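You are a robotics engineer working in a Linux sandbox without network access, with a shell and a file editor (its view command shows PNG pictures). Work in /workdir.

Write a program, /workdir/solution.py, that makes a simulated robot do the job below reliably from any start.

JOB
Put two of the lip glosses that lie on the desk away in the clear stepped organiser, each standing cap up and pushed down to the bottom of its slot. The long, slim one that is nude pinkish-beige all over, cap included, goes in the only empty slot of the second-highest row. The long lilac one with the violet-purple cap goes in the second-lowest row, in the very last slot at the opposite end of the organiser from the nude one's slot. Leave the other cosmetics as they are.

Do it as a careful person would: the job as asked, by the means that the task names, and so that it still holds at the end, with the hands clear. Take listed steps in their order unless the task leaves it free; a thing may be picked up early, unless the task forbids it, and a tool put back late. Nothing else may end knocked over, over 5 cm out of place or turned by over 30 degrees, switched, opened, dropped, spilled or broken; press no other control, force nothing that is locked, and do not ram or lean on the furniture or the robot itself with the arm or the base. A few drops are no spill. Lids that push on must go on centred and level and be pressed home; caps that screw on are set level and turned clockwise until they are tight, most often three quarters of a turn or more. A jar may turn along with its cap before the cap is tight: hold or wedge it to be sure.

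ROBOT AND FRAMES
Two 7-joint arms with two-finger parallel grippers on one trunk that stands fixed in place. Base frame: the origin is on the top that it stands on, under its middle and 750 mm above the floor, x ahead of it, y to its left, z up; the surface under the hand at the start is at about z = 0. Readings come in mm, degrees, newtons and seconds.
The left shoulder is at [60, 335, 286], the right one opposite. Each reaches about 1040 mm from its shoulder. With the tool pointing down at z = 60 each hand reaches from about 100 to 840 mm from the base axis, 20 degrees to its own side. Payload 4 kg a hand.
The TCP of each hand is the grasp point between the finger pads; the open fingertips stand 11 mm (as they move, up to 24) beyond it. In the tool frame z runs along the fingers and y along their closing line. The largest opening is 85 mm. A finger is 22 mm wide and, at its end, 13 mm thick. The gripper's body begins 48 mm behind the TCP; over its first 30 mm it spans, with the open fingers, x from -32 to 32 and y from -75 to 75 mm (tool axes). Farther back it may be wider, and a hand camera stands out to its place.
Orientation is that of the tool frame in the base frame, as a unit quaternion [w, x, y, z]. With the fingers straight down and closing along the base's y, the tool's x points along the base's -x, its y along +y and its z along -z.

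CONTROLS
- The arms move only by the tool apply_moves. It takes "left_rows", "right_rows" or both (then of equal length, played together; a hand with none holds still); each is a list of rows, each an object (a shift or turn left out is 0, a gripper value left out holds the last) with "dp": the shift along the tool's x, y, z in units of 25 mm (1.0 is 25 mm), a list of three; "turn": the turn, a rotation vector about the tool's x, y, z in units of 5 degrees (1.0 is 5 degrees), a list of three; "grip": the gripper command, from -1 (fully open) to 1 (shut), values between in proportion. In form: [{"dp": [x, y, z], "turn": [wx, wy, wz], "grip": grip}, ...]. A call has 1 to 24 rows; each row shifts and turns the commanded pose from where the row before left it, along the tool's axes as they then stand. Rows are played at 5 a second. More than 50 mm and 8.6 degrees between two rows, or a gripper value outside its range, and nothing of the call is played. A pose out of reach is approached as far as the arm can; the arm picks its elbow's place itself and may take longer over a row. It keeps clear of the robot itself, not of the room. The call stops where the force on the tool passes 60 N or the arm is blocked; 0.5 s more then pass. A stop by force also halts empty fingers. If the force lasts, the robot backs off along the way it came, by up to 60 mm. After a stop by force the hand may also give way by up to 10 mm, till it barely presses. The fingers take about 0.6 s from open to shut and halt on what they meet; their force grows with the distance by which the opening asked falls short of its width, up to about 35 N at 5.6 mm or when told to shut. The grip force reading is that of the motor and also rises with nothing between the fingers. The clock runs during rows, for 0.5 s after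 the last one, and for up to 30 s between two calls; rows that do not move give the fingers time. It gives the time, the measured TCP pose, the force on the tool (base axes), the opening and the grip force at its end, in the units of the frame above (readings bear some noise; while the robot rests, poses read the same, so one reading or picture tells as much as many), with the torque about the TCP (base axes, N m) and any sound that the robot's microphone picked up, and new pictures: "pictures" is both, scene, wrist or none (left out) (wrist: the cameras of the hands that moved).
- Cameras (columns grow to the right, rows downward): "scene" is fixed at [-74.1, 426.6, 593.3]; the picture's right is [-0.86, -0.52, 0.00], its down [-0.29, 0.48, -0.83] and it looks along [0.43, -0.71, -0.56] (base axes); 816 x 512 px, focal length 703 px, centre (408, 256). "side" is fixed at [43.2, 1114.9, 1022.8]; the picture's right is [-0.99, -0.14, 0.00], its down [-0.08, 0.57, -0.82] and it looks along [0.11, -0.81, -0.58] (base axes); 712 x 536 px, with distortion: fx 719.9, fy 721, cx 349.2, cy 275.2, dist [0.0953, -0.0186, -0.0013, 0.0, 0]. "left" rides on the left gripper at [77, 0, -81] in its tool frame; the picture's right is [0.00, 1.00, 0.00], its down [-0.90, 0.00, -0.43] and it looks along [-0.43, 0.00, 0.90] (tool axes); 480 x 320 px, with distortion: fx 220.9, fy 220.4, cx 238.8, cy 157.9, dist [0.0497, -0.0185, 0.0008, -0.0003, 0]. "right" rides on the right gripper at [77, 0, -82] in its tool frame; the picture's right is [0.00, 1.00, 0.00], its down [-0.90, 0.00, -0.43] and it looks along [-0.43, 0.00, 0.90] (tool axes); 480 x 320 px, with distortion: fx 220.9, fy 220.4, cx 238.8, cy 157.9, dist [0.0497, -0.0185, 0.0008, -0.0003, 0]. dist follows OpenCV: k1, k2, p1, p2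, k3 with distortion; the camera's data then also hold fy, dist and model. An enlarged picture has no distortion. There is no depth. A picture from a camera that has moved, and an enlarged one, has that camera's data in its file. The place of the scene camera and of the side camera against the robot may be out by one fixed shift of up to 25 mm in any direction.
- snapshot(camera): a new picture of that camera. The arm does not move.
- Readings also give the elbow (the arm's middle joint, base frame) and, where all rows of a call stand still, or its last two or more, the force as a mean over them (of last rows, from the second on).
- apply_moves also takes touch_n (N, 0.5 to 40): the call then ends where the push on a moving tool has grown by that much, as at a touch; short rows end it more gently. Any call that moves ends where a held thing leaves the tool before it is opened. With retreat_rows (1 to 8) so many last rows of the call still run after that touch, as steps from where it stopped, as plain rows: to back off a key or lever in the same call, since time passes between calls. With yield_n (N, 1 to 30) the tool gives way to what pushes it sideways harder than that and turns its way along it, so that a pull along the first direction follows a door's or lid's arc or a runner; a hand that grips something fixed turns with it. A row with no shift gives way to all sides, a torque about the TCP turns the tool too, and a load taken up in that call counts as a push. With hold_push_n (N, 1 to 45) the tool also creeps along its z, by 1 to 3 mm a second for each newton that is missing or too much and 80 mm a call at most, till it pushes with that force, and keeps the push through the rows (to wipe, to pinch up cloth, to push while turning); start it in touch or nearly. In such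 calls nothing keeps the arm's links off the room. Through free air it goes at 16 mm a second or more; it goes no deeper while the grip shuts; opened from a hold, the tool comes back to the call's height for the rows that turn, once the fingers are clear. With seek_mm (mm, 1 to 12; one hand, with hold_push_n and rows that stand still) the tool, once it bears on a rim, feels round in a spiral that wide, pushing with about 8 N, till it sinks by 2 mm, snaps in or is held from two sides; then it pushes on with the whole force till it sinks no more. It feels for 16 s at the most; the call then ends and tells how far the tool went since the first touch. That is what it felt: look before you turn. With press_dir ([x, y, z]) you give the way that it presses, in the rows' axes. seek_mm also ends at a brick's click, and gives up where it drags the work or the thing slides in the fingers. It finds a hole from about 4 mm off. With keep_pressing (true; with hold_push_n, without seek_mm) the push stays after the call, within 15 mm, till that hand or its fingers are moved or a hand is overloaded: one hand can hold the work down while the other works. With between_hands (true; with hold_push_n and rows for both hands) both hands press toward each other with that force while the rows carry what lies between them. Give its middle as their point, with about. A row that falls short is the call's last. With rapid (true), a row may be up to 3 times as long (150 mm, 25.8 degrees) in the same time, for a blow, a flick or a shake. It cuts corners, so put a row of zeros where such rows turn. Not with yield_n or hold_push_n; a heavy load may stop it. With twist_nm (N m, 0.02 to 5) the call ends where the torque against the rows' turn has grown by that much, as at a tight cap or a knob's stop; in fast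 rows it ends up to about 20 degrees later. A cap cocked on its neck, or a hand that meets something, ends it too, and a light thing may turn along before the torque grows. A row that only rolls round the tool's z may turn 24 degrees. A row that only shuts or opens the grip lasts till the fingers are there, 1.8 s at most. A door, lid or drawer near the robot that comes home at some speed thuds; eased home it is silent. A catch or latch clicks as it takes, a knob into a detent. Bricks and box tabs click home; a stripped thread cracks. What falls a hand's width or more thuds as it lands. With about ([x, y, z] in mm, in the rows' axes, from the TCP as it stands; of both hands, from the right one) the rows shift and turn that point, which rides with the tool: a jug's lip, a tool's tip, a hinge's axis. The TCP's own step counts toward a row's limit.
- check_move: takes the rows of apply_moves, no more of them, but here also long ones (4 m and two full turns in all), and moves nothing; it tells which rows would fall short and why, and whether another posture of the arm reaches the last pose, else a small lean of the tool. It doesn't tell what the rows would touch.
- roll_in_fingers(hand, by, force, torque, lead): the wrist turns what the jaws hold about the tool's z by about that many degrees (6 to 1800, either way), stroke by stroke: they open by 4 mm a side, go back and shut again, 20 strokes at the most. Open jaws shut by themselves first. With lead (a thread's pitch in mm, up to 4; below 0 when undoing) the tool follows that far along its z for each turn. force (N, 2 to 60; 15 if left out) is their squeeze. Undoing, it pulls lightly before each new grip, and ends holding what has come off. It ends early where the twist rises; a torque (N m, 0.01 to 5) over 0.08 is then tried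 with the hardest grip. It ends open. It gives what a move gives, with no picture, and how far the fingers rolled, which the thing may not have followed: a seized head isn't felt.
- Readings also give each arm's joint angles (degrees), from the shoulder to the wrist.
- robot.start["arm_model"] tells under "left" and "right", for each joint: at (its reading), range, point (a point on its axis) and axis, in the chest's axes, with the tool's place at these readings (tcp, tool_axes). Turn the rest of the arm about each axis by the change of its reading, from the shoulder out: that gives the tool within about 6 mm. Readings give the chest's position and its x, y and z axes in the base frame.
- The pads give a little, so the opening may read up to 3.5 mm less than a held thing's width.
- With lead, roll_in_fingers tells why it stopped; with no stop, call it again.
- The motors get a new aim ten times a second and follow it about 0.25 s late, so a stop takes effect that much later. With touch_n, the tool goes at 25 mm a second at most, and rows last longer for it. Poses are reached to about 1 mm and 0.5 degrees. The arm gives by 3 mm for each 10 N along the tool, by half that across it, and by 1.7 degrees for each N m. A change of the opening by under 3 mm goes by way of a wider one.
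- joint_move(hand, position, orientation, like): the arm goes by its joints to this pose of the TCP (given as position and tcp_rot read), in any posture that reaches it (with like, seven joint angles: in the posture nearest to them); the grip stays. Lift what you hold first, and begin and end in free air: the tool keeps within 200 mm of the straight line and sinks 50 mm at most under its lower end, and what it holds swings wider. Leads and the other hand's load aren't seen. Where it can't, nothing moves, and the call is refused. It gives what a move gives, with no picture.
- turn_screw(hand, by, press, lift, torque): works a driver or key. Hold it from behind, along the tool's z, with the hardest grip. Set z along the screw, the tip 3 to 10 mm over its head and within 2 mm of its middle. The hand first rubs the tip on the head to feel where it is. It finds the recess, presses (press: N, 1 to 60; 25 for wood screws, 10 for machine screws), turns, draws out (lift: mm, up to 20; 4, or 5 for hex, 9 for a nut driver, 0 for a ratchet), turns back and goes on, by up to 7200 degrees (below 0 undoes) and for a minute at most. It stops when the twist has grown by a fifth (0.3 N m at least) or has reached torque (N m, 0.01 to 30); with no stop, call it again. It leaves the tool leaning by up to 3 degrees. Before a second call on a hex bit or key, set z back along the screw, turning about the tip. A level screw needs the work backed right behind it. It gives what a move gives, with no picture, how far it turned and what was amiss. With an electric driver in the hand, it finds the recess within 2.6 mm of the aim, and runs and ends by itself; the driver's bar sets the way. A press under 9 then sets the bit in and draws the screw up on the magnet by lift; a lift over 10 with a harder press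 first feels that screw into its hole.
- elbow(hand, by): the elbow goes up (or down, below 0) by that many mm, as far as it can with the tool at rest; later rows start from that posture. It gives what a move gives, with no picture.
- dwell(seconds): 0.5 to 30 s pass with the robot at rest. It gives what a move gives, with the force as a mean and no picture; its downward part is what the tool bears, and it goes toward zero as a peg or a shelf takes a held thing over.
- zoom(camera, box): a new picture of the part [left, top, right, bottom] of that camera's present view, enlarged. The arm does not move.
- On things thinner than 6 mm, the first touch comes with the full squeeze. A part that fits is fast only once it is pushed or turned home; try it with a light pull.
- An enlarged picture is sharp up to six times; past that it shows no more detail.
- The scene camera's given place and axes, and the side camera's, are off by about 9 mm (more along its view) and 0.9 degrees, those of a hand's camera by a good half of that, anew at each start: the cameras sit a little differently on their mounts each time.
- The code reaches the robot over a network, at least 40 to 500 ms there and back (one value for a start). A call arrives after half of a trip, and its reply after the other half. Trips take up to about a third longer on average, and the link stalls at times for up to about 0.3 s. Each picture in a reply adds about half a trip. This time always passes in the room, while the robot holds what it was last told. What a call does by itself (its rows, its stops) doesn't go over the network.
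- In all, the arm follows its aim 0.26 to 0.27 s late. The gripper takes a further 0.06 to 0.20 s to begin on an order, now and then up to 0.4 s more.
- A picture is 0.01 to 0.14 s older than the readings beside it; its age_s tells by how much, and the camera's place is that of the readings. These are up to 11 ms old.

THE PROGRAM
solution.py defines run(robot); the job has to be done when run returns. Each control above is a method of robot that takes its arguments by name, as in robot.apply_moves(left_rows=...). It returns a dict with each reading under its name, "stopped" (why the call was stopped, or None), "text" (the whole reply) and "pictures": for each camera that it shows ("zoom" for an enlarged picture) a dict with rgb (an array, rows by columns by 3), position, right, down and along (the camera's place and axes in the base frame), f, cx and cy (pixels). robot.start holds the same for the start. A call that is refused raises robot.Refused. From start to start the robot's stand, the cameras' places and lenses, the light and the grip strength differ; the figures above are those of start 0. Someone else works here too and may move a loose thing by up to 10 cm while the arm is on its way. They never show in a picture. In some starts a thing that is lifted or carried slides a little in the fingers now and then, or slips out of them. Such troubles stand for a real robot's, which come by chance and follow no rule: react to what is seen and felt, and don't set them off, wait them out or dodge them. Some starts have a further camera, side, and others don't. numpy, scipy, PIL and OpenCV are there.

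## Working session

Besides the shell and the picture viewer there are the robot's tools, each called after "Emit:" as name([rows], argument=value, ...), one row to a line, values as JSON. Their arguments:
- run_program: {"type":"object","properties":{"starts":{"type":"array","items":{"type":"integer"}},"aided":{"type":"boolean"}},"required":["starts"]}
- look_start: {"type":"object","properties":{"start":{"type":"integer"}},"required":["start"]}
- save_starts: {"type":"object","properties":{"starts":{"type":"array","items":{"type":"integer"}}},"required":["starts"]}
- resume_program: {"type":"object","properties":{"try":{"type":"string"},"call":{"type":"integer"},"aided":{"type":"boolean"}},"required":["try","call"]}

Start 0 reads:
time: 0.0
left_position: [441.1, 130.0, 272.8]
left_tcp_rot: [0.0, 0.0, 1.0, 0.0]
left_ft_force: [-0.7, -0.9, 0.7]
left_torque: [0.01, 0.0, -0.01]
left_gripper_width: 85.1
left_gripper_force: 0.1
left_joint angles: [1.4, 22.8, -37.6, 89.6, 14.3, 72.5, 138.8]
left_elbow: [217.9, 332.0, 676.8]
right_position: [462.2, -286.0, 249.1]
right_tcp_rot: [0.001, 0.001, 1.0, 0.0]
right_ft_force: [-0.1, 0.3, 0.9]
right_torque: [0.01, 0.03, 0.01]
right_gripper_width: 85.1
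right_gripper_force: 0.0
right_joint angles: [-41.5, 40.3, -82.0, 96.7, 40.7, 79.6, 133.2]
right_elbow: [255.5, -512.4, 612.1]
chest position: [-0.2, 0.1, 285.8]
chest axes: [[1.0, -0.0002, 0.0], [0.0002, 1.0, 0.0], [0.0, 0.0, 1.0]]
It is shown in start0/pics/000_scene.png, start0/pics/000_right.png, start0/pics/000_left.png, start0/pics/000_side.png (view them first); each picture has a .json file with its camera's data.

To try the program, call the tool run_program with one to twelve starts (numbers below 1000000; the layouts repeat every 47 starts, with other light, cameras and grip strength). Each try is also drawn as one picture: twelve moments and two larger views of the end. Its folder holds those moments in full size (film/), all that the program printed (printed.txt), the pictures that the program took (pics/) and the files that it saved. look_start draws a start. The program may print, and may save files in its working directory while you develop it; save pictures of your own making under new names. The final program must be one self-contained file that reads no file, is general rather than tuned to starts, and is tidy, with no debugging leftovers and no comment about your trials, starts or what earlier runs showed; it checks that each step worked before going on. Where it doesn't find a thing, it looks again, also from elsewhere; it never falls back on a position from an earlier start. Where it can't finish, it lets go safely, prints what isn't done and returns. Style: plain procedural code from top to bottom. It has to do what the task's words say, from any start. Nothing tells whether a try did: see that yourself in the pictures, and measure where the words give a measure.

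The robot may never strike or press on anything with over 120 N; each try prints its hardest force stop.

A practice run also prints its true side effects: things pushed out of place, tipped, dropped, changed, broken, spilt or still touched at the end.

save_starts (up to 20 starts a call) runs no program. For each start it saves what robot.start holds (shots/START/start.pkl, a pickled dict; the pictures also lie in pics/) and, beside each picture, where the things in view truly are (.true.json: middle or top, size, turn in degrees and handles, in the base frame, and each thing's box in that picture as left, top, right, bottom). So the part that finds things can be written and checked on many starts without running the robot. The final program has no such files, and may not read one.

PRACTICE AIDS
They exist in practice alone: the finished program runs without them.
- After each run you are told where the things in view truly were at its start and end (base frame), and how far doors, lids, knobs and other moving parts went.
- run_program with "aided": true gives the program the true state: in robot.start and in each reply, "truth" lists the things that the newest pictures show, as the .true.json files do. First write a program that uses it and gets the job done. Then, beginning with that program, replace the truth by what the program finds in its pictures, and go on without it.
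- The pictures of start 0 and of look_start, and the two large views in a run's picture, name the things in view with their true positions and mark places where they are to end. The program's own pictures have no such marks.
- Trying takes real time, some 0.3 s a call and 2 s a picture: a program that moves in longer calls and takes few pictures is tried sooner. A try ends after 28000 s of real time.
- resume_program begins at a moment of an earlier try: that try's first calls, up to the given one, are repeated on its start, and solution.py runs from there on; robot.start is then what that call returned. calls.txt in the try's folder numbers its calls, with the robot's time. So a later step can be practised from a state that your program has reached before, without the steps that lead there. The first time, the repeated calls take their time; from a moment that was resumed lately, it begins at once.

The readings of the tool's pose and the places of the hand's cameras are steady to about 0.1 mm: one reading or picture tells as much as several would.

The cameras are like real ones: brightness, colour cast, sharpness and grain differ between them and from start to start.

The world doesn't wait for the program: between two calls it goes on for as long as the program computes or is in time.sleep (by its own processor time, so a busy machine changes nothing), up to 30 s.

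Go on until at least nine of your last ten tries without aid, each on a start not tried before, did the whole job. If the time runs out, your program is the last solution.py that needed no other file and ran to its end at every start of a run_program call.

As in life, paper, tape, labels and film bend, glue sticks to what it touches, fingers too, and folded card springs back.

```bash
cd /workdir; ls -laR . | head -50; cat start0/pics/*.json; nproc; free -g; python3 -c "import numpy, scipy, cv2, PIL; print(numpy.__version__, scipy.__version__, cv2.__version__, PIL.__version__)"; python3 --version
```

```text
.:
total 16
drwxr-xr-x  4 agent agent 4096 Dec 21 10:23 .
drwxr-xr-x 22 root  root  4096 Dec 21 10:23 ..
drwxr-xr-x  2 agent agent 4096 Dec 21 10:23 pics
drwxr-xr-x  3 agent agent 4096 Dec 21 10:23 start0

./pics:
total 8
drwxr-xr-x 2 agent agent 4096 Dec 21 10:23 .
drwxr-xr-x 4 agent agent 4096 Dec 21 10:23 ..

./start0:
total 12
drwxr-xr-x 3 agent agent 4096 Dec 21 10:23 .
drwxr-xr-x 4 agent agent 4096 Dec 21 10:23 ..
drwxr-xr-x 2 agent agent 4096 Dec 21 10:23 pics

./start0/pics:
total 1480
drwxr-xr-x 2 agent agent   4096 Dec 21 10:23 .
drwxr-xr-x 3 agent agent   4096 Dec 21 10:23 ..
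-rw-r--r-- 1 agent agent    269 Jan  1  1970 000_left.json
-rw-r--r-- 1 agent agent 215397 Jan  1  1970 000_left.png
-rw-r--r-- 1 agent agent    272 Jan  1  1970 000_right.json
-rw-r--r-- 1 agent agent 215968 Jan  1  1970 000_right.png
-rw-r--r-- 1 agent agent    196 Jan  1  1970 000_scene.json
-rw-r--r-- 1 agent agent 579494 Jan  1  1970 000_scene.png
-rw-r--r-- 1 agent agent    272 Jan  1  1970 000_side.json
-rw-r--r-- 1 agent agent 475128 Jan  1  1970 000_side.png
{"position": [363.6, 129.8, 354.9], "right": [0.0001, 1.0, 0.0007], "down": [0.903, -0.0004, 0.4297], "along": [0.4297, 0.0007, -0.903], "f": 220.9, "cx": 238.8, "cy": 157.9, "fy": 220.4, "dist": [0.0497, -0.0185, 0.0008, -0.0003, 0], "model": "radial", "age_s": 0.043}{"position": [385.2, -285.9, 330.6], "right": [0.0014, 1.0, 0.0013], "down": [0.9025, -0.0018, 0.4307], "along": [0.4307, 0.0007, -0.9025], "f": 220.9, "cx": 238.8, "cy": 157.9, "fy": 220.4, "dist": [0.0497, -0.0185, 0.0008, -0.0003, 0], "model": "radial", "age_s": 0.049}{"position": [-74.1, 426.6, 593.3], "right": [-0.8567, -0.5159, 0.0], "down": [-0.2864, 0.4756, -0.8317], "along": [0.4291, -0.7125, -0.5552], "f": 703.4, "cx": 408.0, "cy": 256.0, "age_s": 0.047}{"position": [43.2, 1114.9, 1022.8], "right": [-0.9902, -0.1399, 0.0], "down": [-0.0805, 0.5696, -0.818], "along": [0.1144, -0.8099, -0.5752], "f": 719.9, "cx": 349.2, "cy": 275.2, "fy": 721.0, "dist": [0.0953, -0.0186, -0.0013, 0.0, 0], "model": "radial", "age_s": 0.033}2
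               total        used        free      shared  buff/cache   available
Mem:               3           0           3           0           0           3
Swap:              0           0           0
2.3.5 1.16.1 4.12.0 12.3.0
Python 3.13.15
```

View /workdir/start0/pics/000_scene.png

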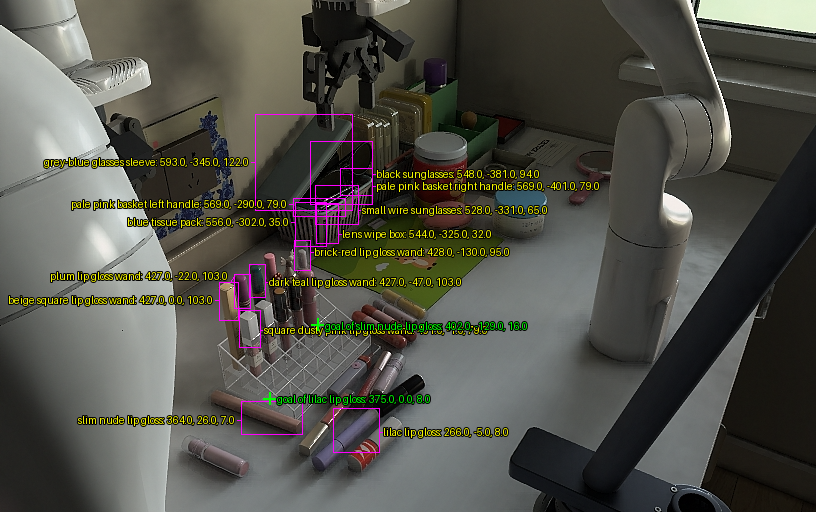

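View /workdir/start0/pics/000_right.png

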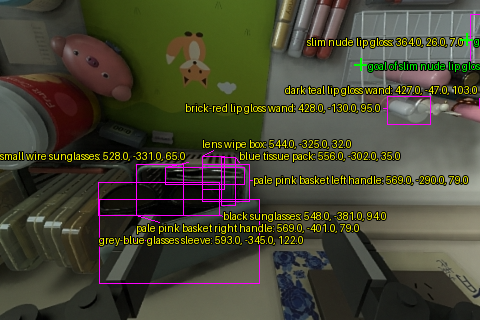

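View /workdir/start0/pics/000_left.png

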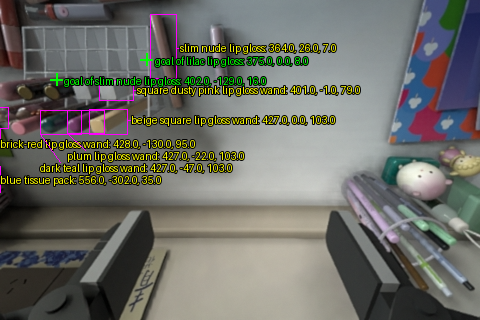

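View /workdir/start0/pics/000_side.png

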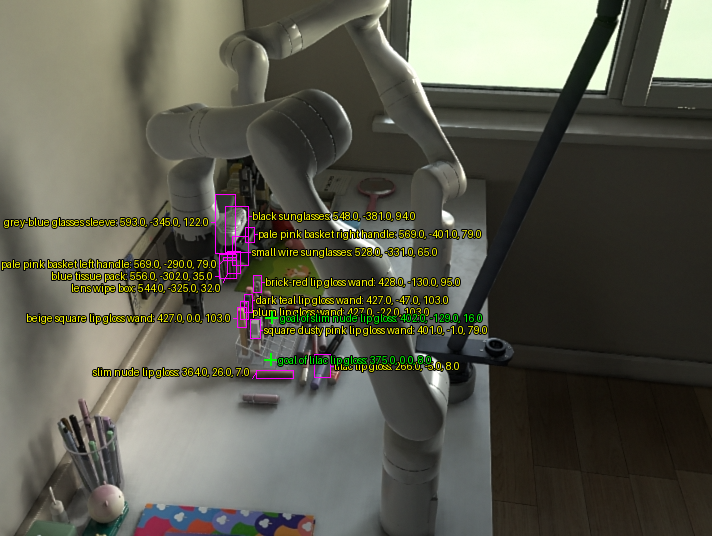

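Emit:
save_starts(starts=[0,1,2,3,4,5,6,7,8,9,10,11,12,13,14,15,16,17,18,19])

```text
shots/0: start.pkl, pics/000_scene.true.json, pics/000_right.true.json, pics/000_left.true.json, pics/000_side.true.json
shots/1: start.pkl, pics/000_scene.true.json, pics/000_right.true.json, pics/000_left.true.json, pics/000_side.true.json
shots/2: start.pkl, pics/000_scene.true.json, pics/000_right.true.json, pics/000_left.true.json, pics/000_side.true.json
shots/3: start.pkl, pics/000_scene.true.json, pics/000_right.true.json, pics/000_left.true.json, pics/000_side.true.json
shots/4: start.pkl, pics/000_scene.true.json, pics/000_right.true.json, pics/000_left.true.json, pics/000_side.true.json
shots/5: start.pkl, pics/000_scene.true.json, pics/000_right.true.json, pics/000_left.true.json, pics/000_side.true.json
shots/6: start.pkl, pics/000_scene.true.json, pics/000_right.true.json, pics/000_left.true.json, pics/000_side.true.json
shots/7: start.pkl, pics/000_scene.true.json, pics/000_right.true.json, pics/000_left.true.json, pics/000_side.true.json
shots/8: start.pkl, pics/000_scene.true.json, pics/000_right.true.json, pics/000_left.true.json, pics/000_side.true.json
shots/9: start.pkl, pics/000_scene.true.json, pics/000_right.true.json, pics/000_left.true.json, pics/000_side.true.json
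shots/10: start.pkl, pics/000_scene.true.json, pics/000_right.true.json, pics/000_left.true.json, pics/000_side.true.json
shots/11: start.pkl, pics/000_scene.true.json, pics/000_right.true.json, pics/000_left.true.json, pics/000_side.true.json
shots/12: start.pkl, pics/000_scene.true.json, pics/000_right.true.json, pics/000_left.true.json, pics/000_side.true.json
shots/13: start.pkl, pics/000_scene.true.json, pics/000_right.true.json, pics/000_left.true.json, pics/000_side.true.json
shots/14: start.pkl, pics/000_scene.true.json, pics/000_right.true.json, pics/000_left.true.json, pics/000_side.true.json
shots/15: start.pkl, pics/000_scene.true.json, pics/000_right.true.json, pics/000_left.true.json, pics/000_side.true.json
shots/16: start.pkl, pics/000_scene.true.json, pics/000_right.true.json, pics/000_left.true.json, pics/000_side.true.json
shots/17: start.pkl, pics/000_scene.true.json, pics/000_right.true.json, pics/000_left.true.json, pics/000_side.true.json
shots/18: start.pkl, pics/000_scene.true.json, pics/000_right.true.json, pics/000_left.true.json, pics/000_side.true.json
shots/19: start.pkl, pics/000_scene.true.json, pics/000_right.true.json, pics/000_left.true.json, pics/000_side.true.json
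```

```bash
cd /workdir; ls shots/0 shots/0/pics; python3 - <<'E'
import pickle, json
d=pickle.load(open('shots/0/start.pkl','rb'))
for k,v in d.items():
    if k=='pictures':
        for c,p in v.items(): print(c,{a:(b if a!='rgb' else b.shape) for a,b in p.items()})
    else: print(k,':',v)
for c in ['scene','left']:
    print(open(f'shots/0/pics/000_{c}.true.json').read())
E
```

```text
shots/0:
pics
start.pkl

shots/0/pics:
000_left.json
000_left.png
000_left.true.json
000_right.json
000_right.png
000_right.true.json
000_scene.json
000_scene.png
000_scene.true.json
000_side.json
000_side.png
000_side.true.json
stopped : None
text : time: 0.0
left_position: [441.1, 130.0, 272.8]
left_tcp_rot: [0.0, 0.0, 1.0, 0.0]
left_ft_force: [-0.7, -0.9, 0.7]
left_torque: [0.01, 0.0, -0.01]
left_gripper_width: 85.1
left_gripper_force: 0.1
left_joint angles: [1.4, 22.8, -37.6, 89.6, 14.3, 72.5, 138.8]
left_elbow: [217.9, 332.0, 676.8]
right_position: [462.2, -286.0, 249.1]
right_tcp_rot: [0.001, 0.001, 1.0, 0.0]
right_ft_force: [-0.1, 0.3, 0.9]
right_torque: [0.01, 0.03, 0.01]
right_gripper_width: 85.1
right_gripper_force: 0.0
right_joint angles: [-41.5, 40.3, -82.0, 96.7, 40.7, 79.6, 133.2]
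right_elbow: [255.5, -512.4, 612.1]
chest position: [-0.2, 0.1, 285.8]
chest axes: [[1.0, -0.0002, 0.0], [0.0002, 1.0, 0.0], [0.0, 0.0, 1.0]]
time : 0.0
left_position : [441.1, 130.0, 272.8]
left_tcp_rot : [0.0, 0.0, 1.0, 0.0]
left_ft_force : [-0.7, -0.9, 0.7]
left_torque : [0.01, 0.0, -0.01]
left_gripper_width : 85.1
left_gripper_force : 0.1
left_joint angles : [1.4, 22.8, -37.6, 89.6, 14.3, 72.5, 138.8]
left_elbow : [217.9, 332.0, 676.8]
right_position : [462.2, -286.0, 249.1]
right_tcp_rot : [0.001, 0.001, 1.0, 0.0]
right_ft_force : [-0.1, 0.3, 0.9]
right_torque : [0.01, 0.03, 0.01]
right_gripper_width : 85.1
right_gripper_force : 0.0
right_joint angles : [-41.5, 40.3, -82.0, 96.7, 40.7, 79.6, 133.2]
right_elbow : [255.5, -512.4, 612.1]
chest position : [-0.2, 0.1, 285.8]
chest axes : [[1.0, -0.0002, 0.0], [0.0002, 1.0, 0.0], [0.0, 0.0, 1.0]]
scene {'position': array([-74.1, 426.6, 593.3]), 'right': array([-0.8567, -0.5159,  0.    ]), 'down': array([-0.2864,  0.4756, -0.8317]), 'along': array([ 0.4291, -0.7125, -0.5552]), 'f': 703.4, 'cx': 408.0, 'cy': 256.0, 'age_s': 0.047, 'rgb': (512, 816, 3)}
right {'position': array([ 385.2, -285.9,  330.6]), 'right': array([0.0014, 1.    , 0.0013]), 'down': array([ 0.9025, -0.0018,  0.4307]), 'along': array([ 4.307e-01,  7.000e-04, -9.025e-01]), 'f': 220.9, 'cx': 238.8, 'cy': 157.9, 'fy': 220.4, 'dist': array([ 0.0497, -0.0185,  0.0008, -0.0003,  0.    ]), 'model': 'radial', 'age_s': 0.049, 'rgb': (320, 480, 3)}
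left {'position': array([363.6, 129.8, 354.9]), 'right': array([1.e-04, 1.e+00, 7.e-04]), 'down': array([ 9.030e-01, -4.000e-04,  4.297e-01]), 'along': array([ 4.297e-01,  7.000e-04, -9.030e-01]), 'f': 220.9, 'cx': 238.8, 'cy': 157.9, 'fy': 220.4, 'dist': array([ 0.0497, -0.0185,  0.0008, -0.0003,  0.    ]), 'model': 'radial', 'age_s': 0.043, 'rgb': (320, 480, 3)}
side {'position': array([  43.2, 1114.9, 1022.8]), 'right': array([-0.9902, -0.1399,  0.    ]), 'down': array([-0.0805,  0.5696, -0.818 ]), 'along': array([ 0.1144, -0.8099, -0.5752]), 'f': 719.9, 'cx': 349.2, 'cy': 275.2, 'fy': 721.0, 'dist': array([ 0.0953, -0.0186, -0.0013,  0.    ,  0.    ]), 'model': 'radial', 'age_s': 0.033, 'rgb': (536, 712, 3)}
arm_model : {'left': {'at': [1.42, 22.75, -37.59, 89.63, 14.33, 72.5, 138.82], 'range': [[-175.0, 175.0], [-126.0, 126.0], [-175.0, 175.0], [2.0, 145.0], [-175.0, 175.0], [-117.0, 117.0], [-175.0, 175.0]], 'point': [[60.0, 330.0, -128.3], [60.1, 335.4, 0.0], [141.6, 339.7, 194.0], [219.3, 332.7, 389.6], [365.2, 196.9, 328.4], [441.1, 130.2, 296.6], [441.0, 130.1, 129.1]], 'axis': [[0.0, 0.0, -1.0], [0.0248, 0.9997, 0.0], [0.3867, -0.0096, 0.9222], [0.5821, 0.7781, -0.236], [0.7178, -0.6281, -0.3005], [0.6585, 0.7526, 0.0001], [0.0002, -0.0001, -1.0]], 'slides': [False, False, False, False, False, False, False], 'tcp': [441.0, 130.0, -12.9], 'tool_axes': [[-1.0, 0.0002, -0.0002], [0.0002, 1.0, -0.0001], [0.0002, -0.0001, -1.0]]}, 'right': {'at': [-41.5, 40.33, -81.95, 96.67, 40.68, 79.64, 133.22], 'range': [[-175.0, 175.0], [-126.0, 126.0], [-175.0, 175.0], [2.0, 145.0], [-175.0, 175.0], [-117.0, 117.0], [-175.0, 175.0]], 'point': [[60.0, -330.0, -128.3], [56.4, -334.0, 0.0], [154.2, -429.0, 160.4], [253.1, -515.4, 324.9], [390.8, -362.3, 291.8], [462.1, -286.3, 272.8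], [462.2, -286.1, 105.4]], 'axis': [[0.0, 0.0, 1.0], [0.6626, 0.749, 0.0], [-0.4847, 0.4288, -0.7624], [-0.4726, 0.605, 0.6408], [-0.6748, -0.7161, 0.1785], [-0.7279, 0.6857, -0.0008], [-0.0014, -0.0004, 1.0]], 'slides': [False, False, False, False, False, False, False], 'tcp': [462.4, -286.0, -36.7], 'tool_axes': [[-1.0, 0.0012, -0.0014], [0.0012, 1.0, 0.0004], [0.0014, 0.0004, -1.0]]}}
{"time_s": 0.0, "things": [{"name": "slim nude lip gloss", "centre": [364.0, 26.0, 7.0], "size": [13.0, 13.0, 84.0], "yaw": -83.0, "tilt": 90, "foot_top_z": [0.0, 13.0], "box": [241, 401, 302, 434]}, {"name": "third row sixth slot", "top": [402.0, -129.0, 16.0], "size": [24.0, 24.0], "yaw": -89.0}, {"name": "lilac lip gloss", "centre": [266.0, -5.0, 8.0], "size": [17.0, 17.0, 72.0], "yaw": -6.0, "tilt": 89, "foot_top_z": [-4.0, 20.0], "box": [333, 408, 379, 452]}, {"name": "second row first slot", "top": [375.0, 0.0, 8.0], "size": [24.0, 24.0], "yaw": -89.0}, {"name": "grey-blue glasses sleeve", "centre": [593.0, -345.0, 122.0], "size": [186.0, 72.0, 16.0], "yaw": -90.0, "tilt": 25, "foot_top_z": [76.0, 168.0], "box": [255, 114, 352, 210]}, {"name": "beige square lip gloss wand", "centre": [427.0, 0.0, 103.0], "size": [12.0, 12.0, 93.0], "yaw": -90.0, "tilt": 0, "foot_top_z": [57.0, 149.0], "box": [219, 282, 238, 320]}, {"name": "black sunglasses", "centre": [548.0, -381.0, 94.0], "size": [137.0, 23.0, 46.0], "yaw": -98.0, "tilt": 15, "foot_top_z": [54.0, 135.0], "box": [310, 141, 372, 204]}, {"name": "small wire sunglasses", "centre": [528.0, -331.0, 65.0], "size": [106.0, 22.0, 35.0], "yaw": -90.0, "tilt": 20, "foot_top_z": [42.0, 88.0], "box": [315, 185, 358, 224]}, {"name": "pale pink basket left handle", "centre": [569.0, -290.0, 79.0], "handles": [[569.0, -275.0, 79.0]], "moves":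 "turns", "axis": [1.0, 0.0, 0.0], "pivot": [569.0, -330.0, 79.0], "now": -0.0, "shut_open": [0.0, 104.0], "box": [293, 198, 345, 216]}, {"name": "brick-red lip gloss wand", "centre": [428.0, -130.0, 95.0], "size": [17.0, 17.0, 80.0], "yaw": -90.0, "tilt": 0, "foot_top_z": [55.0, 135.0], "box": [294, 240, 310, 270]}, {"name": "plum lip gloss wand", "centre": [427.0, -22.0, 103.0], "size": [13.0, 13.0, 92.0], "yaw": -90.0, "tilt": 0, "foot_top_z": [57.0, 149.0], "box": [234, 274, 250, 308]}, {"name": "square dusty pink lip gloss wand", "centre": [401.0, -1.0, 79.0], "size": [15.0, 15.0, 80.0], "yaw": -90.0, "tilt": 0, "foot_top_z": [39.0, 119.0], "box": [239, 310, 260, 347]}, {"name": "dark teal lip gloss wand", "centre": [427.0, -47.0, 103.0], "size": [14.0, 14.0, 91.0], "yaw": -90.0, "tilt": 0, "foot_top_z": [57.0, 148.0], "box": [249, 264, 265, 297]}, {"name": "pale pink basket right handle", "centre": [569.0, -401.0, 79.0], "handles": [[569.0, -416.0, 79.0]], "moves": "turns", "axis": [-1.0, 0.0, 0.0], "pivot": [569.0, -362.0, 79.0], "now": -0.0, "shut_open": [0.0, 104.0], "box": [340, 168, 372, 195]}, {"name": "blue tissue pack", "centre": [556.0, -302.0, 35.0], "size": [16.0, 50.0, 64.0], "yaw": -89.0, "tilt": 2, "foot_top_z": [3.0, 68.0], "box": [295, 202, 326, 246]}, {"name": "lens wipe box", "centre": [544.0, -325.0, 32.0], "size": [27.0, 28.0, 58.0], "yaw": -90.0, "tilt": 0, "foot_top_z": [3.0, 61.0], "box": [316, 203, 338, 243]}]}
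{"time_s": 0.0, "things": [{"name": "slim nude lip gloss", "centre": [364.0, 26.0, 7.0], "size": [13.0, 13.0, 84.0], "yaw": -83.0, "tilt": 90, "foot_top_z": [0.0, 13.0], "box": [150, 14, 176, 78]}, {"name": "third row sixth slot", "top": [402.0, -129.0, 16.0], "size": [24.0, 24.0], "yaw": -89.0}, {"name": "lilac lip gloss", "centre": [266.0, -5.0, 8.0], "size": [17.0, 17.0, 72.0], "yaw": -6.0, "tilt": 89, "foot_top_z": [-4.0, 20.0]}, {"name": "second row first slot", "top": [375.0, 0.0, 8.0], "size": [24.0, 24.0], "yaw": -89.0}, {"name": "grey-blue glasses sleeve", "centre": [593.0, -345.0, 122.0], "size": [186.0, 72.0, 16.0], "yaw": -90.0, "tilt": 25, "foot_top_z": [76.0, 168.0]}, {"name": "beige square lip gloss wand", "centre": [427.0, 0.0, 103.0], "size": [12.0, 12.0, 93.0], "yaw": -90.0, "tilt": 0, "foot_top_z": [57.0, 149.0], "box": [89, 109, 127, 134]}, {"name": "black sunglasses", "centre": [548.0, -381.0, 94.0], "size": [137.0, 23.0, 46.0], "yaw": -98.0, "tilt": 15, "foot_top_z": [54.0, 135.0]}, {"name": "small wire sunglasses", "centre": [528.0, -331.0, 65.0], "size": [106.0, 22.0, 35.0], "yaw": -90.0, "tilt": 20, "foot_top_z": [42.0, 88.0]}, {"name": "pale pink basket left handle", "centre": [569.0, -290.0, 79.0], "handles": [[569.0, -275.0, 79.0]], "moves": "turns", "axis": [1.0, 0.0, 0.0], "pivot": [569.0, -330.0, 79.0], "now": -0.0, "shut_open": [0.0, 104.0]}, {"name": "brick-red lip gloss wand", "centre": [428.0, -130.0, 95.0], "size": [17.0, 17.0, 80.0], "yaw": -90.0, "tilt": 0, "foot_top_z": [55.0, 135.0], "box": [-10, 107, 8, 128]}, {"name": "plum lip gloss wand", "centre": [427.0, -22.0, 103.0], "size": [13.0, 13.0, 92.0], "yaw": -90.0, "tilt": 0, "foot_top_z": [57.0, 149.0], "box": [67, 110, 104, 133]}, {"name": "square dusty pink lip gloss wand", "centre":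 [401.0, -1.0, 79.0], "size": [15.0, 15.0, 80.0], "yaw": -90.0, "tilt": 0, "foot_top_z": [39.0, 119.0], "box": [99, 80, 133, 100]}, {"name": "dark teal lip gloss wand", "centre": [427.0, -47.0, 103.0], "size": [14.0, 14.0, 91.0], "yaw": -90.0, "tilt": 0, "foot_top_z": [57.0, 148.0], "box": [40, 110, 81, 134]}, {"name": "pale pink basket right handle", "centre": [569.0, -401.0, 79.0], "handles": [[569.0, -416.0, 79.0]], "moves": "turns", "axis": [-1.0, 0.0, 0.0], "pivot": [569.0, -362.0, 79.0], "now": -0.0, "shut_open": [0.0, 104.0]}, {"name": "blue tissue pack", "centre": [556.0, -302.0, 35.0], "size": [16.0, 50.0, 64.0], "yaw": -89.0, "tilt": 2, "foot_top_z": [3.0, 68.0], "box": [-10, 166, 0, 192]}, {"name": "lens wipe box", "centre": [544.0, -325.0, 32.0], "size": [27.0, 28.0, 58.0], "yaw": -90.0, "tilt": 0, "foot_top_z": [3.0, 61.0]}]}
```

Emit:
save_starts(starts=[20,21,22,23,24,25,26,27,28,29])

```text
shots/20: start.pkl, pics/000_scene.true.json, pics/000_right.true.json, pics/000_left.true.json, pics/000_side.true.json
shots/21: start.pkl, pics/000_scene.true.json, pics/000_right.true.json, pics/000_left.true.json, pics/000_side.true.json
shots/22: start.pkl, pics/000_scene.true.json, pics/000_right.true.json, pics/000_left.true.json, pics/000_side.true.json
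shots/23: start.pkl, pics/000_scene.true.json, pics/000_right.true.json, pics/000_left.true.json, pics/000_side.true.json
shots/24: start.pkl, pics/000_scene.true.json, pics/000_right.true.json, pics/000_left.true.json, pics/000_side.true.json
shots/25: start.pkl, pics/000_scene.true.json, pics/000_right.true.json, pics/000_left.true.json, pics/000_side.true.json
shots/26: start.pkl, pics/000_scene.true.json, pics/000_right.true.json, pics/000_left.true.json, pics/000_side.true.json
shots/27: start.pkl, pics/000_scene.true.json, pics/000_right.true.json, pics/000_left.true.json, pics/000_side.true.json
shots/28: start.pkl, pics/000_scene.true.json, pics/000_right.true.json, pics/000_left.true.json, pics/000_side.true.json
shots/29: start.pkl, pics/000_scene.true.json, pics/000_right.true.json, pics/000_left.true.json, pics/000_side.true.json
```

```bash
cd /workdir; python3 - <<'E'
import pickle, json, numpy as np
from PIL import Image
for s in range(30):
    d=pickle.load(open(f'shots/{s}/start.pkl','rb'))
    t=json.load(open(f'shots/{s}/pics/000_scene.true.json'))['things']
    print(s, list(d['pictures']), d['left_position'], d['right_position'], d['chest position'], np.round(d['pictures']['scene']['position']))
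    for x in t:
        if x['name'] in('slim nude lip gloss','lilac lip gloss') or 'slot' in x['name']:
            print('    ',x['name'],x.get('centre',x.get('top')),x['size'],x['yaw'],x.get('tilt'))
ims=[]
for s in range(12):
    d=pickle.load(open(f'shots/{s}/start.pkl','rb'))
    ims.append(d['pictures']['scene']['rgb'])
print([i.shape for i in ims])
Image.fromarray(ims[0]).resize((1632,1024),Image.LANCZOS).save('pics/s0.png')
E
```

```text
0 ['scene', 'right', 'left', 'side'] [441.1, 130.0, 272.8] [462.2, -286.0, 249.1] [-0.2, 0.1, 285.8] [-74. 427. 593.]
     slim nude lip gloss [364.0, 26.0, 7.0] [13.0, 13.0, 84.0] -83.0 90
     third row sixth slot [402.0, -129.0, 16.0] [24.0, 24.0] -89.0 None
     lilac lip gloss [266.0, -5.0, 8.0] [17.0, 17.0, 72.0] -6.0 89
     second row first slot [375.0, 0.0, 8.0] [24.0, 24.0] -89.0 None
1 ['scene', 'right', 'left', 'side'] [449.7, 305.4, 300.0] [373.8, -40.7, 283.2] [0.0, 0.0, 285.9] [ -74. -412.  571.]
     slim nude lip gloss [364.0, 126.0, 7.0] [13.0, 13.0, 84.0] -83.0 90
     third row sixth slot [402.0, -29.0, 16.0] [24.0, 24.0] -89.0 None
     lilac lip gloss [266.0, 95.0, 8.0] [17.0, 17.0, 72.0] -6.0 89
     second row first slot [375.0, 100.0, 8.0] [24.0, 24.0] -89.0 None
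2 ['scene', 'right', 'left', 'side'] [506.2, 197.5, 277.6] [437.7, -141.3, 307.6] [-0.1, -0.0, 286.0] [-69. 445. 672.]
     slim nude lip gloss [364.0, 76.0, 7.0] [13.0, 13.0, 84.0] -83.0 90
     third row sixth slot [402.0, -79.0, 16.0] [24.0, 24.0] -89.0 None
     lilac lip gloss [266.0, 45.0, 8.0] [17.0, 17.0, 72.0] -6.0 89
     second row first slot [375.0, 50.0, 8.0] [24.0, 24.0] -89.0 None
3 ['scene', 'right', 'left', 'side'] [445.7, 112.9, 286.5] [489.5, -317.3, 328.5] [0.0, 0.2, 285.9] [-136.  388.  619.]
     slim nude lip gloss [364.0, 26.0, 7.0] [13.0, 13.0, 84.0] -83.0 90
     third row sixth slot [402.0, -129.0, 16.0] [24.0, 24.0] -89.0 None
     lilac lip gloss [266.0, -5.0, 8.0] [17.0, 17.0, 72.0] -6.0 89
     second row first slot [375.0, 0.0, 8.0] [24.0, 24.0] -89.0 None
4 ['scene', 'right', 'left', 'side'] [472.2, 269.0, 305.2] [522.2, -149.9, 238.1] [0.1, 0.1, 285.7] [-157.  403.  680.]
     slim nude lip gloss [364.0, 126.0, 7.0] [13.0, 13.0, 84.0] -83.0 90
     third row sixth slot [402.0, -29.0, 16.0] [24.0, 24.0] -89.0 None
     lilac lip gloss [266.0, 95.0, 8.0] [17.0, 17.0, 72.0] -6.0 89
     second row first slot [375.0, 100.0, 8.0] [24.0, 24.0] -89.0 None
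5 ['scene', 'right', 'left', 'side'] [488.9, 237.1, 306.7] [444.7, -117.2, 325.8] [-0.1, -0.0, 285.8] [-33. 370. 779.]
     slim nude lip gloss [364.0, 76.0, 7.0] [13.0, 13.0, 84.0] -83.0 90
     third row sixth slot [402.0, -79.0, 16.0] [24.0, 24.0] -89.0 None
     lilac lip gloss [266.0, 45.0, 8.0] [17.0, 17.0, 72.0] -6.0 89
     second row first slot [375.0, 50.0, 8.0] [24.0, 24.0] -89.0 None
6 ['scene', 'right', 'left', 'side'] [436.2, 145.3, 275.7] [460.9, -289.1, 272.9] [0.2, 0.0, 285.7] [-163. -496.  627.]
     slim nude lip gloss [364.0, 26.0, 7.0] [13.0, 13.0, 84.0] -83.0 90
     third row sixth slot [402.0, -129.0, 16.0] [24.0, 24.0] -89.0 None
     lilac lip gloss [266.0, -5.0, 8.0] [17.0, 17.0, 72.0] -6.0 89
     second row first slot [375.0, 0.0, 8.0] [24.0, 24.0] -89.0 None
7 ['scene', 'right', 'left', 'side'] [536.9, 319.1, 270.1] [444.8, -116.3, 324.1] [0.2, 0.0, 285.8] [-13. 510. 751.]
     slim nude lip gloss [364.0, 126.0, 7.0] [13.0, 13.0, 84.0] -83.0 90
     third row sixth slot [402.0, -29.0, 16.0] [24.0, 24.0] -89.0 None
     lilac lip gloss [266.0, 95.0, 8.0] [17.0, 17.0, 72.0] -6.0 89
     second row first slot [375.0, 100.0, 8.0] [24.0, 24.0] -89.0 None
8 ['scene', 'right', 'left', 'side'] [490.9, 233.7, 305.3] [441.3, -128.8, 302.3] [0.2, 0.1, 286.1] [102. 463. 771.]
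     slim nude lip gloss [364.0, 76.0, 7.0] [13.0, 13.0, 84.0] -83.0 90
     third row sixth slot [402.0, -79.0, 16.0] [24.0, 24.0] -89.0 None
     lilac lip gloss [266.0, 45.0, 8.0] [17.0, 17.0, 72.0] -6.0 89
     second row first slot [375.0, 50.0, 8.0] [24.0, 24.0] -89.0 None
9 ['scene', 'right', 'left', 'side'] [442.1, 126.5, 258.9] [458.4, -292.2, 319.4] [0.2, 0.2, 285.8] [ -87. -450.  743.]
     slim nude lip gloss [364.0, 26.0, 7.0] [13.0, 13.0, 84.0] -83.0 90
     third row sixth slot [402.0, -129.0, 16.0] [24.0, 24.0] -89.0 None
     lilac lip gloss [266.0, -5.0, 8.0] [17.0, 17.0, 72.0] -6.0 89
     second row first slot [375.0, 0.0, 8.0] [24.0, 24.0] -89.0 None
10 ['scene', 'right', 'left', 'side'] [402.6, 222.4, 312.0] [457.0, -52.2, 234.8] [-0.0, 0.0, 285.8] [236. 642. 538.]
     slim nude lip gloss [364.0, 126.0, 7.0] [13.0, 13.0, 84.0] -83.0 90
     third row sixth slot [402.0, -29.0, 16.0] [24.0, 24.0] -89.0 None
     lilac lip gloss [266.0, 95.0, 8.0] [17.0, 17.0, 72.0] -6.0 89
     second row first slot [375.0, 100.0, 8.0] [24.0, 24.0] -89.0 None
11 ['scene', 'right', 'left', 'side'] [519.7, 292.0, 238.3] [424.0, -178.5, 258.3] [-0.1, 0.1, 285.7] [ 90. 482. 784.]
     slim nude lip gloss [364.0, 76.0, 7.0] [13.0, 13.0, 84.0] -83.0 90
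     third row sixth slot [402.0, -79.0, 16.0] [24.0, 24.0] -89.0 None
     lilac lip gloss [266.0, 45.0, 8.0] [17.0, 17.0, 72.0] -6.0 89
     second row first slot [375.0, 50.0, 8.0] [24.0, 24.0] -89.0 None
12 ['scene', 'right', 'left', 'side'] [513.6, 177.2, 231.6] [423.4, -180.3, 316.4] [-0.1, 0.0, 285.6] [ -62. -392.  690.]
     slim nude lip gloss [364.0, 26.0, 7.0] [13.0, 13.0, 84.0] -83.0 90
     third row sixth slot [402.0, -129.0, 16.0] [24.0, 24.0] -89.0 None
     lilac lip gloss [266.0, -5.0, 8.0] [17.0, 17.0, 72.0] -6.0 89
     second row first slot [375.0, 0.0, 8.0] [24.0, 24.0] -89.0 None
13 ['scene', 'right', 'left', 'side'] [447.7, 308.3, 261.4] [440.7, -130.8, 288.3] [-0.2, -0.2, 285.8] [282. 693. 591.]
     slim nude lip gloss [364.0, 126.0, 7.0] [13.0, 13.0, 84.0] -83.0 90
     third row sixth slot [402.0, -29.0, 16.0] [24.0, 24.0] -89.0 None
     lilac lip gloss [266.0, 95.0, 8.0] [17.0, 17.0, 72.0] -6.0 89
     second row first slot [375.0, 100.0, 8.0] [24.0, 24.0] -89.0 None
14 ['scene', 'right', 'left', 'side'] [515.3, 301.1, 233.4] [445.8, -113.6, 230.1] [-0.3, -0.1, 285.7] [-60. 521. 688.]
     slim nude lip gloss [364.0, 76.0, 7.0] [13.0, 13.0, 84.0] -83.0 90
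     third row sixth slot [402.0, -79.0, 16.0] [24.0, 24.0] -89.0 None
     lilac lip gloss [266.0, 45.0, 8.0] [17.0, 17.0, 72.0] -6.0 89
     second row first slot [375.0, 50.0, 8.0] [24.0, 24.0] -89.0 None
15 ['scene', 'right', 'left', 'side'] [499.2, 215.2, 266.2] [424.2, -177.4, 267.1] [-0.2, 0.1, 285.7] [256. 661. 537.]
     slim nude lip gloss [364.0, 26.0, 7.0] [13.0, 13.0, 84.0] -83.0 90
     third row sixth slot [402.0, -129.0, 16.0] [24.0, 24.0] -89.0 None
     lilac lip gloss [266.0, -5.0, 8.0] [17.0, 17.0, 72.0] -6.0 89
     second row first slot [375.0, 0.0, 8.0] [24.0, 24.0] -89.0 None
16 ['scene', 'right', 'left', 'side'] [496.8, 395.6, 327.4] [448.3, -102.7, 282.2] [0.0, -0.1, 285.8] [-114. -490. 1044.]
     slim nude lip gloss [364.0, 126.0, 7.0] [13.0, 13.0, 84.0] -83.0 90
     third row sixth slot [402.0, -29.0, 16.0] [24.0, 24.0] -89.0 None
     lilac lip gloss [266.0, 95.0, 8.0] [17.0, 17.0, 72.0] -6.0 89
     second row first slot [375.0, 100.0, 8.0] [24.0, 24.0] -89.0 None
17 ['scene', 'right', 'left', 'side'] [493.0, 229.2, 315.5] [514.3, -175.3, 233.7] [0.2, -0.2, 285.9] [-213.  642.  949.]
     slim nude lip gloss [364.0, 76.0, 7.0] [13.0, 13.0, 84.0] -83.0 90
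     third row sixth slot [402.0, -79.0, 16.0] [24.0, 24.0] -89.0 None
     lilac lip gloss [266.0, 45.0, 8.0] [17.0, 17.0, 72.0] -6.0 89
     second row first slot [375.0, 50.0, 8.0] [24.0, 24.0] -89.0 None
18 ['scene', 'right', 'left', 'side'] [420.7, 185.7, 300.2] [471.8, -270.2, 321.2] [0.1, 0.0, 285.8] [-146. -412.  722.]
     slim nude lip gloss [364.0, 26.0, 7.0] [13.0, 13.0, 84.0] -83.0 90
     third row sixth slot [402.0, -129.0, 16.0] [24.0, 24.0] -89.0 None
     lilac lip gloss [266.0, -5.0, 8.0] [17.0, 17.0, 72.0] -6.0 89
     second row first slot [375.0, 0.0, 8.0] [24.0, 24.0] -89.0 None
19 ['scene', 'right', 'left', 'side'] [578.3, 406.3, 263.8] [451.2, -87.7, 261.4] [-0.1, -0.0, 285.7] [ -52. -436. 1088.]
     slim nude lip gloss [364.0, 126.0, 7.0] [13.0, 13.0, 84.0] -83.0 90
     third row sixth slot [402.0, -29.0, 16.0] [24.0, 24.0] -89.0 None
     lilac lip gloss [266.0, 95.0, 8.0] [17.0, 17.0, 72.0] -6.0 89
     second row first slot [375.0, 100.0, 8.0] [24.0, 24.0] -89.0 None
20 ['scene', 'right', 'left', 'side'] [534.3, 257.6, 259.4] [422.3, -181.8, 335.0] [0.1, 0.1, 285.9] [  23. -346.  784.]
     slim nude lip gloss [364.0, 76.0, 7.0] [13.0, 13.0, 84.0] -83.0 90
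     third row sixth slot [402.0, -79.0, 16.0] [24.0, 24.0] -89.0 None
     lilac lip gloss [266.0, 45.0, 8.0] [17.0, 17.0, 72.0] -6.0 89
     second row first slot [375.0, 50.0, 8.0] [24.0, 24.0] -89.0 None
21 ['scene', 'right', 'left', 'side'] [437.4, 141.9, 321.3] [489.4, -236.4, 268.4] [-0.0, 0.1, 285.8] [-52. 343. 711.]
     slim nude lip gloss [364.0, 26.0, 7.0] [13.0, 13.0, 84.0] -83.0 90
     third row sixth slot [402.0, -129.0, 16.0] [24.0, 24.0] -89.0 None
     lilac lip gloss [266.0, -5.0, 8.0] [17.0, 17.0, 72.0] -6.0 89
     second row first slot [375.0, 0.0, 8.0] [24.0, 24.0] -89.0 None
22 ['scene', 'right', 'left', 'side'] [496.5, 303.3, 238.3] [454.2, -70.9, 235.3] [0.0, -0.0, 285.8] [-105.  967.  714.]
     slim nude lip gloss [364.0, 126.0, 7.0] [13.0, 13.0, 84.0] -83.0 90
     third row sixth slot [402.0, -29.0, 16.0] [24.0, 24.0] -89.0 None
     lilac lip gloss [266.0, 95.0, 8.0] [17.0, 17.0, 72.0] -6.0 89
     second row first slot [375.0, 100.0, 8.0] [24.0, 24.0] -89.0 None
23 ['scene', 'right', 'left', 'side'] [477.1, 259.7, 251.6] [424.1, -178.2, 317.6] [-0.1, -0.0, 285.8] [-99. 438. 696.]
     slim nude lip gloss [364.0, 76.0, 7.0] [13.0, 13.0, 84.0] -83.0 90
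     third row sixth slot [402.0, -79.0, 16.0] [24.0, 24.0] -89.0 None
     lilac lip gloss [266.0, 45.0, 8.0] [17.0, 17.0, 72.0] -6.0 89
     second row first slot [375.0, 50.0, 8.0] [24.0, 24.0] -89.0 None
24 ['scene', 'right', 'left', 'side'] [429.9, 162.8, 265.7] [424.9, -175.5, 312.5] [-0.0, 0.1, 285.8] [-195. -346.  637.]
     slim nude lip gloss [364.0, 26.0, 7.0] [13.0, 13.0, 84.0] -83.0 90
     third row sixth slot [402.0, -129.0, 16.0] [24.0, 24.0] -89.0 None
     lilac lip gloss [266.0, -5.0, 8.0] [17.0, 17.0, 72.0] -6.0 89
     second row first slot [375.0, 0.0, 8.0] [24.0, 24.0] -89.0 None
25 ['scene', 'right', 'left', 'side'] [469.1, 274.7, 316.6] [534.0, -99.9, 233.2] [0.1, 0.1, 285.7] [ -74. -447.  539.]
     slim nude lip gloss [364.0, 126.0, 7.0] [13.0, 13.0, 84.0] -83.0 90
     third row sixth slot [402.0, -29.0, 16.0] [24.0, 24.0] -89.0 None
     lilac lip gloss [266.0, 95.0, 8.0] [17.0, 17.0, 72.0] -6.0 89
     second row first slot [375.0, 100.0, 8.0] [24.0, 24.0] -89.0 None
26 ['scene', 'right', 'left', 'side'] [466.7, 278.6, 264.6] [442.0, -126.9, 289.1] [-0.1, -0.1, 285.7] [109. 502. 752.]
     slim nude lip gloss [364.0, 76.0, 7.0] [13.0, 13.0, 84.0] -83.0 90
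     third row sixth slot [402.0, -79.0, 16.0] [24.0, 24.0] -89.0 None
     lilac lip gloss [266.0, 45.0, 8.0] [17.0, 17.0, 72.0] -6.0 89
     second row first slot [375.0, 50.0, 8.0] [24.0, 24.0] -89.0 None
27 ['scene', 'right', 'left', 'side'] [441.2, 128.9, 256.4] [499.4, -213.7, 246.6] [-0.0, -0.1, 285.8] [-116. -419.  658.]
     slim nude lip gloss [364.0, 26.0, 7.0] [13.0, 13.0, 84.0] -83.0 90
     third row sixth slot [402.0, -129.0, 16.0] [24.0, 24.0] -89.0 None
     lilac lip gloss [266.0, -5.0, 8.0] [17.0, 17.0, 72.0] -6.0 89
     second row first slot [375.0, 0.0, 8.0] [24.0, 24.0] -89.0 None
28 ['scene', 'right', 'left', 'side'] [531.0, 347.8, 255.4] [451.1, -88.5, 290.1] [-0.0, -0.0, 285.9] [ 45. 647. 679.]
     slim nude lip gloss [364.0, 126.0, 7.0] [13.0, 13.0, 84.0] -83.0 90
     third row sixth slot [402.0, -29.0, 16.0] [24.0, 24.0] -89.0 None
     lilac lip gloss [266.0, 95.0, 8.0] [17.0, 17.0, 72.0] -6.0 89
     second row first slot [375.0, 100.0, 8.0] [24.0, 24.0] -89.0 None
29 ['scene', 'right', 'left', 'side'] [493.6, 227.1, 228.9] [428.7, -166.3, 261.1] [0.2, 0.0, 285.9] [  77. -370.  755.]
     slim nude lip gloss [364.0, 76.0, 7.0] [13.0, 13.0, 84.0] -83.0 90
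     third row sixth slot [402.0, -79.0, 16.0] [24.0, 24.0] -89.0 None
     lilac lip gloss [266.0, 45.0, 8.0] [17.0, 17.0, 72.0] -6.0 89
     second row first slot [375.0, 50.0, 8.0] [24.0, 24.0] -89.0 None
[(512, 816, 3), (512, 816, 3), (512, 816, 3), (512, 816, 3), (512, 816, 3), (512, 816, 3), (512, 816, 3), (512, 816, 3), (512, 816, 3), (512, 816, 3), (512, 816, 3), (512, 816, 3)]
```

View /workdir/pics/s0.png

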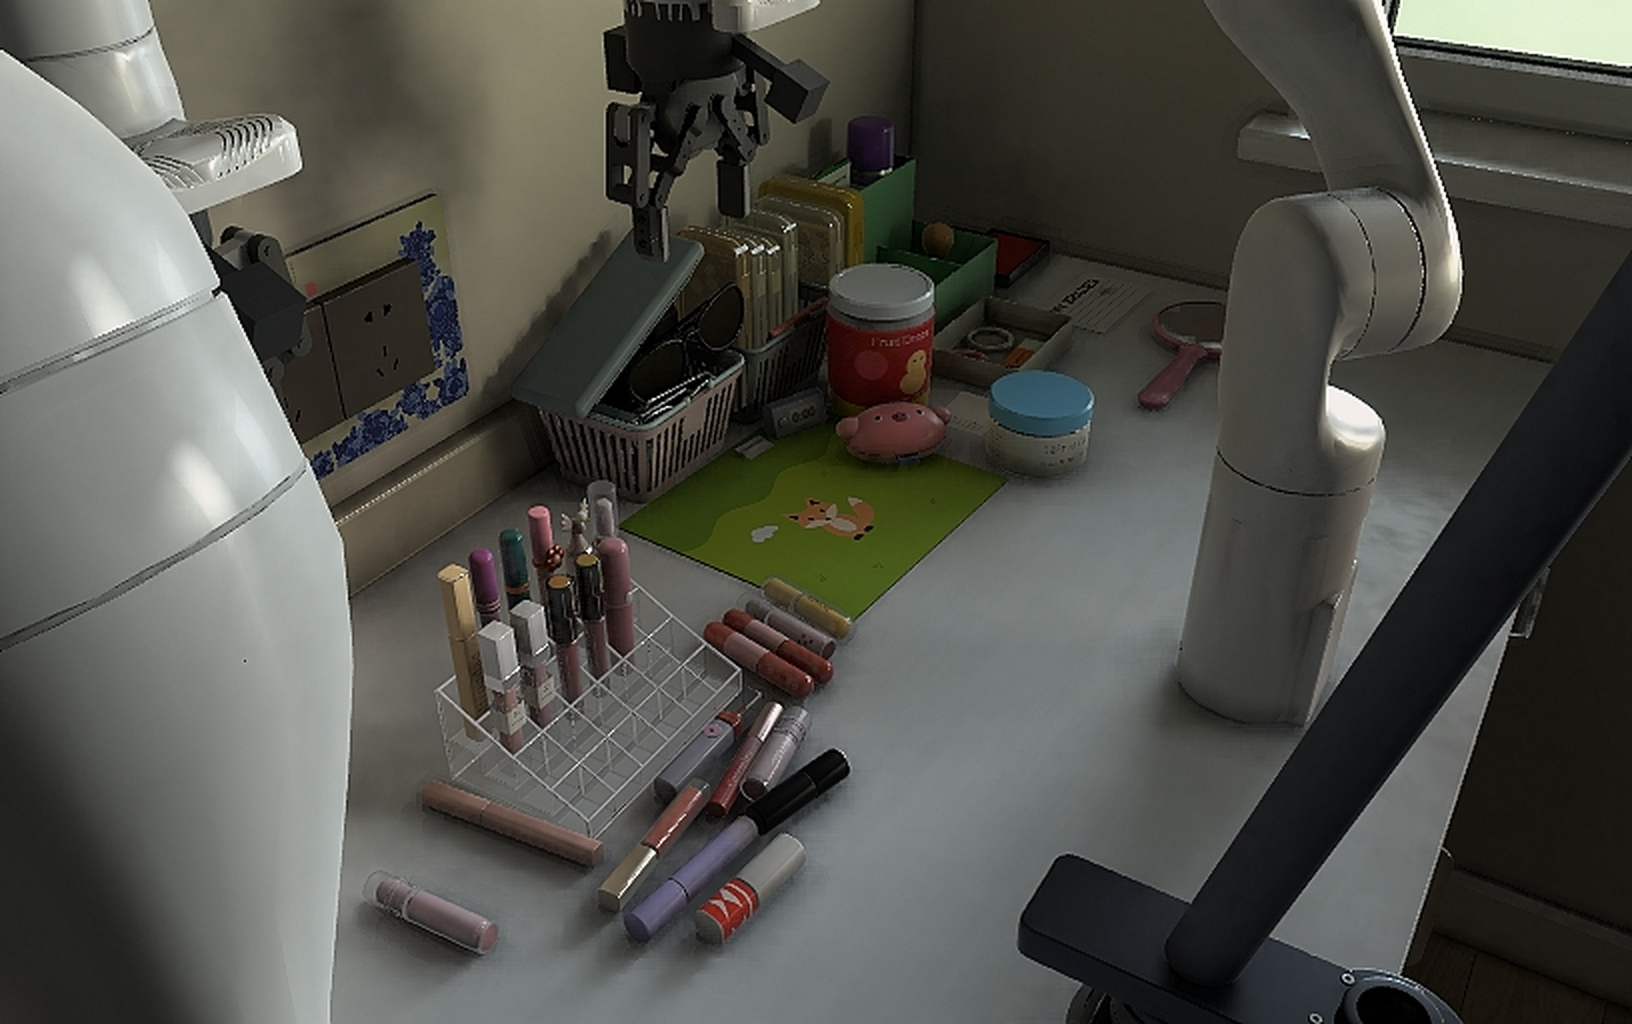

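```bash
cd /workdir; python3 - <<'E'
import pickle, json, numpy as np
from PIL import Image
def g(s,c): return pickle.load(open(f'shots/{s}/start.pkl','rb'))['pictures'][c]['rgb']
W=Image.new('RGB',(1632,1024+536))
for i,s in enumerate([1,10,16,22]):
    W.paste(Image.fromarray(g(s,'scene')),((i%2)*816,(i//2)*512))
for i,s in enumerate([1,6]):
    W.paste(Image.fromarray(g(s,'side')),(i*816,1024))
W.save('pics/m.png')
for s in range(0,30,3):
    d=pickle.load(open(f'shots/{s}/start.pkl','rb'))['pictures']
    print(s,[(c,round(p['f'],1),p['rgb'].shape[:2],p.get('model'),np.round(p['rgb'].reshape(-1,3).mean(0))) for c,p in d.items() if c!='side'])
E
```

```text
0 [('scene', 703.4, (512, 816), None, array([81., 82., 76.])), ('right', 220.9, (320, 480), 'radial', array([69., 70., 56.])), ('left', 220.9, (320, 480), 'radial', array([112., 112., 110.]))]
3 [('scene', 703.4, (512, 816), None, array([94., 93., 83.])), ('right', 220.9, (320, 480), 'radial', array([79., 79., 68.])), ('left', 220.9, (320, 480), 'radial', array([85., 84., 80.]))]
6 [('scene', 703.4, (512, 816), None, array([85., 89., 88.])), ('right', 220.9, (320, 480), 'radial', array([68., 66., 54.])), ('left', 220.9, (320, 480), 'radial', array([94., 91., 88.]))]
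9 [('scene', 703.4, (512, 816), None, array([89., 92., 92.])), ('right', 220.9, (320, 480), 'radial', array([81., 84., 75.])), ('left', 220.9, (320, 480), 'radial', array([105., 108., 115.]))]
12 [('scene', 703.4, (512, 816), None, array([100., 103., 101.])), ('right', 220.9, (320, 480), 'radial', array([89., 92., 80.])), ('left', 220.9, (320, 480), 'radial', array([102., 104., 109.]))]
15 [('scene', 703.4, (512, 816), None, array([84., 86., 82.])), ('right', 220.9, (320, 480), 'radial', array([75., 77., 66.])), ('left', 220.9, (320, 480), 'radial', array([91., 92., 90.]))]
18 [('scene', 703.4, (512, 816), None, array([116., 122., 120.])), ('right', 220.9, (320, 480), 'radial', array([87., 86., 72.])), ('left', 220.9, (320, 480), 'radial', array([115., 118., 117.]))]
21 [('scene', 703.4, (512, 816), None, array([101., 100.,  93.])), ('right', 220.9, (320, 480), 'radial', array([96., 93., 80.])), ('left', 220.9, (320, 480), 'radial', array([110., 111., 106.]))]
24 [('scene', 703.4, (512, 816), None, array([ 95., 104., 113.])), ('right', 220.9, (320, 480), 'radial', array([109., 114., 112.])), ('left', 220.9, (320, 480), 'radial', array([ 96., 104., 116.]))]
27 [('scene', 703.4, (512, 816), None, array([105., 103.,  94.])), ('right', 220.9, (320, 480), 'radial', array([73., 70., 56.])), ('left', 220.9, (320, 480), 'radial', array([91., 91., 84.]))]
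```

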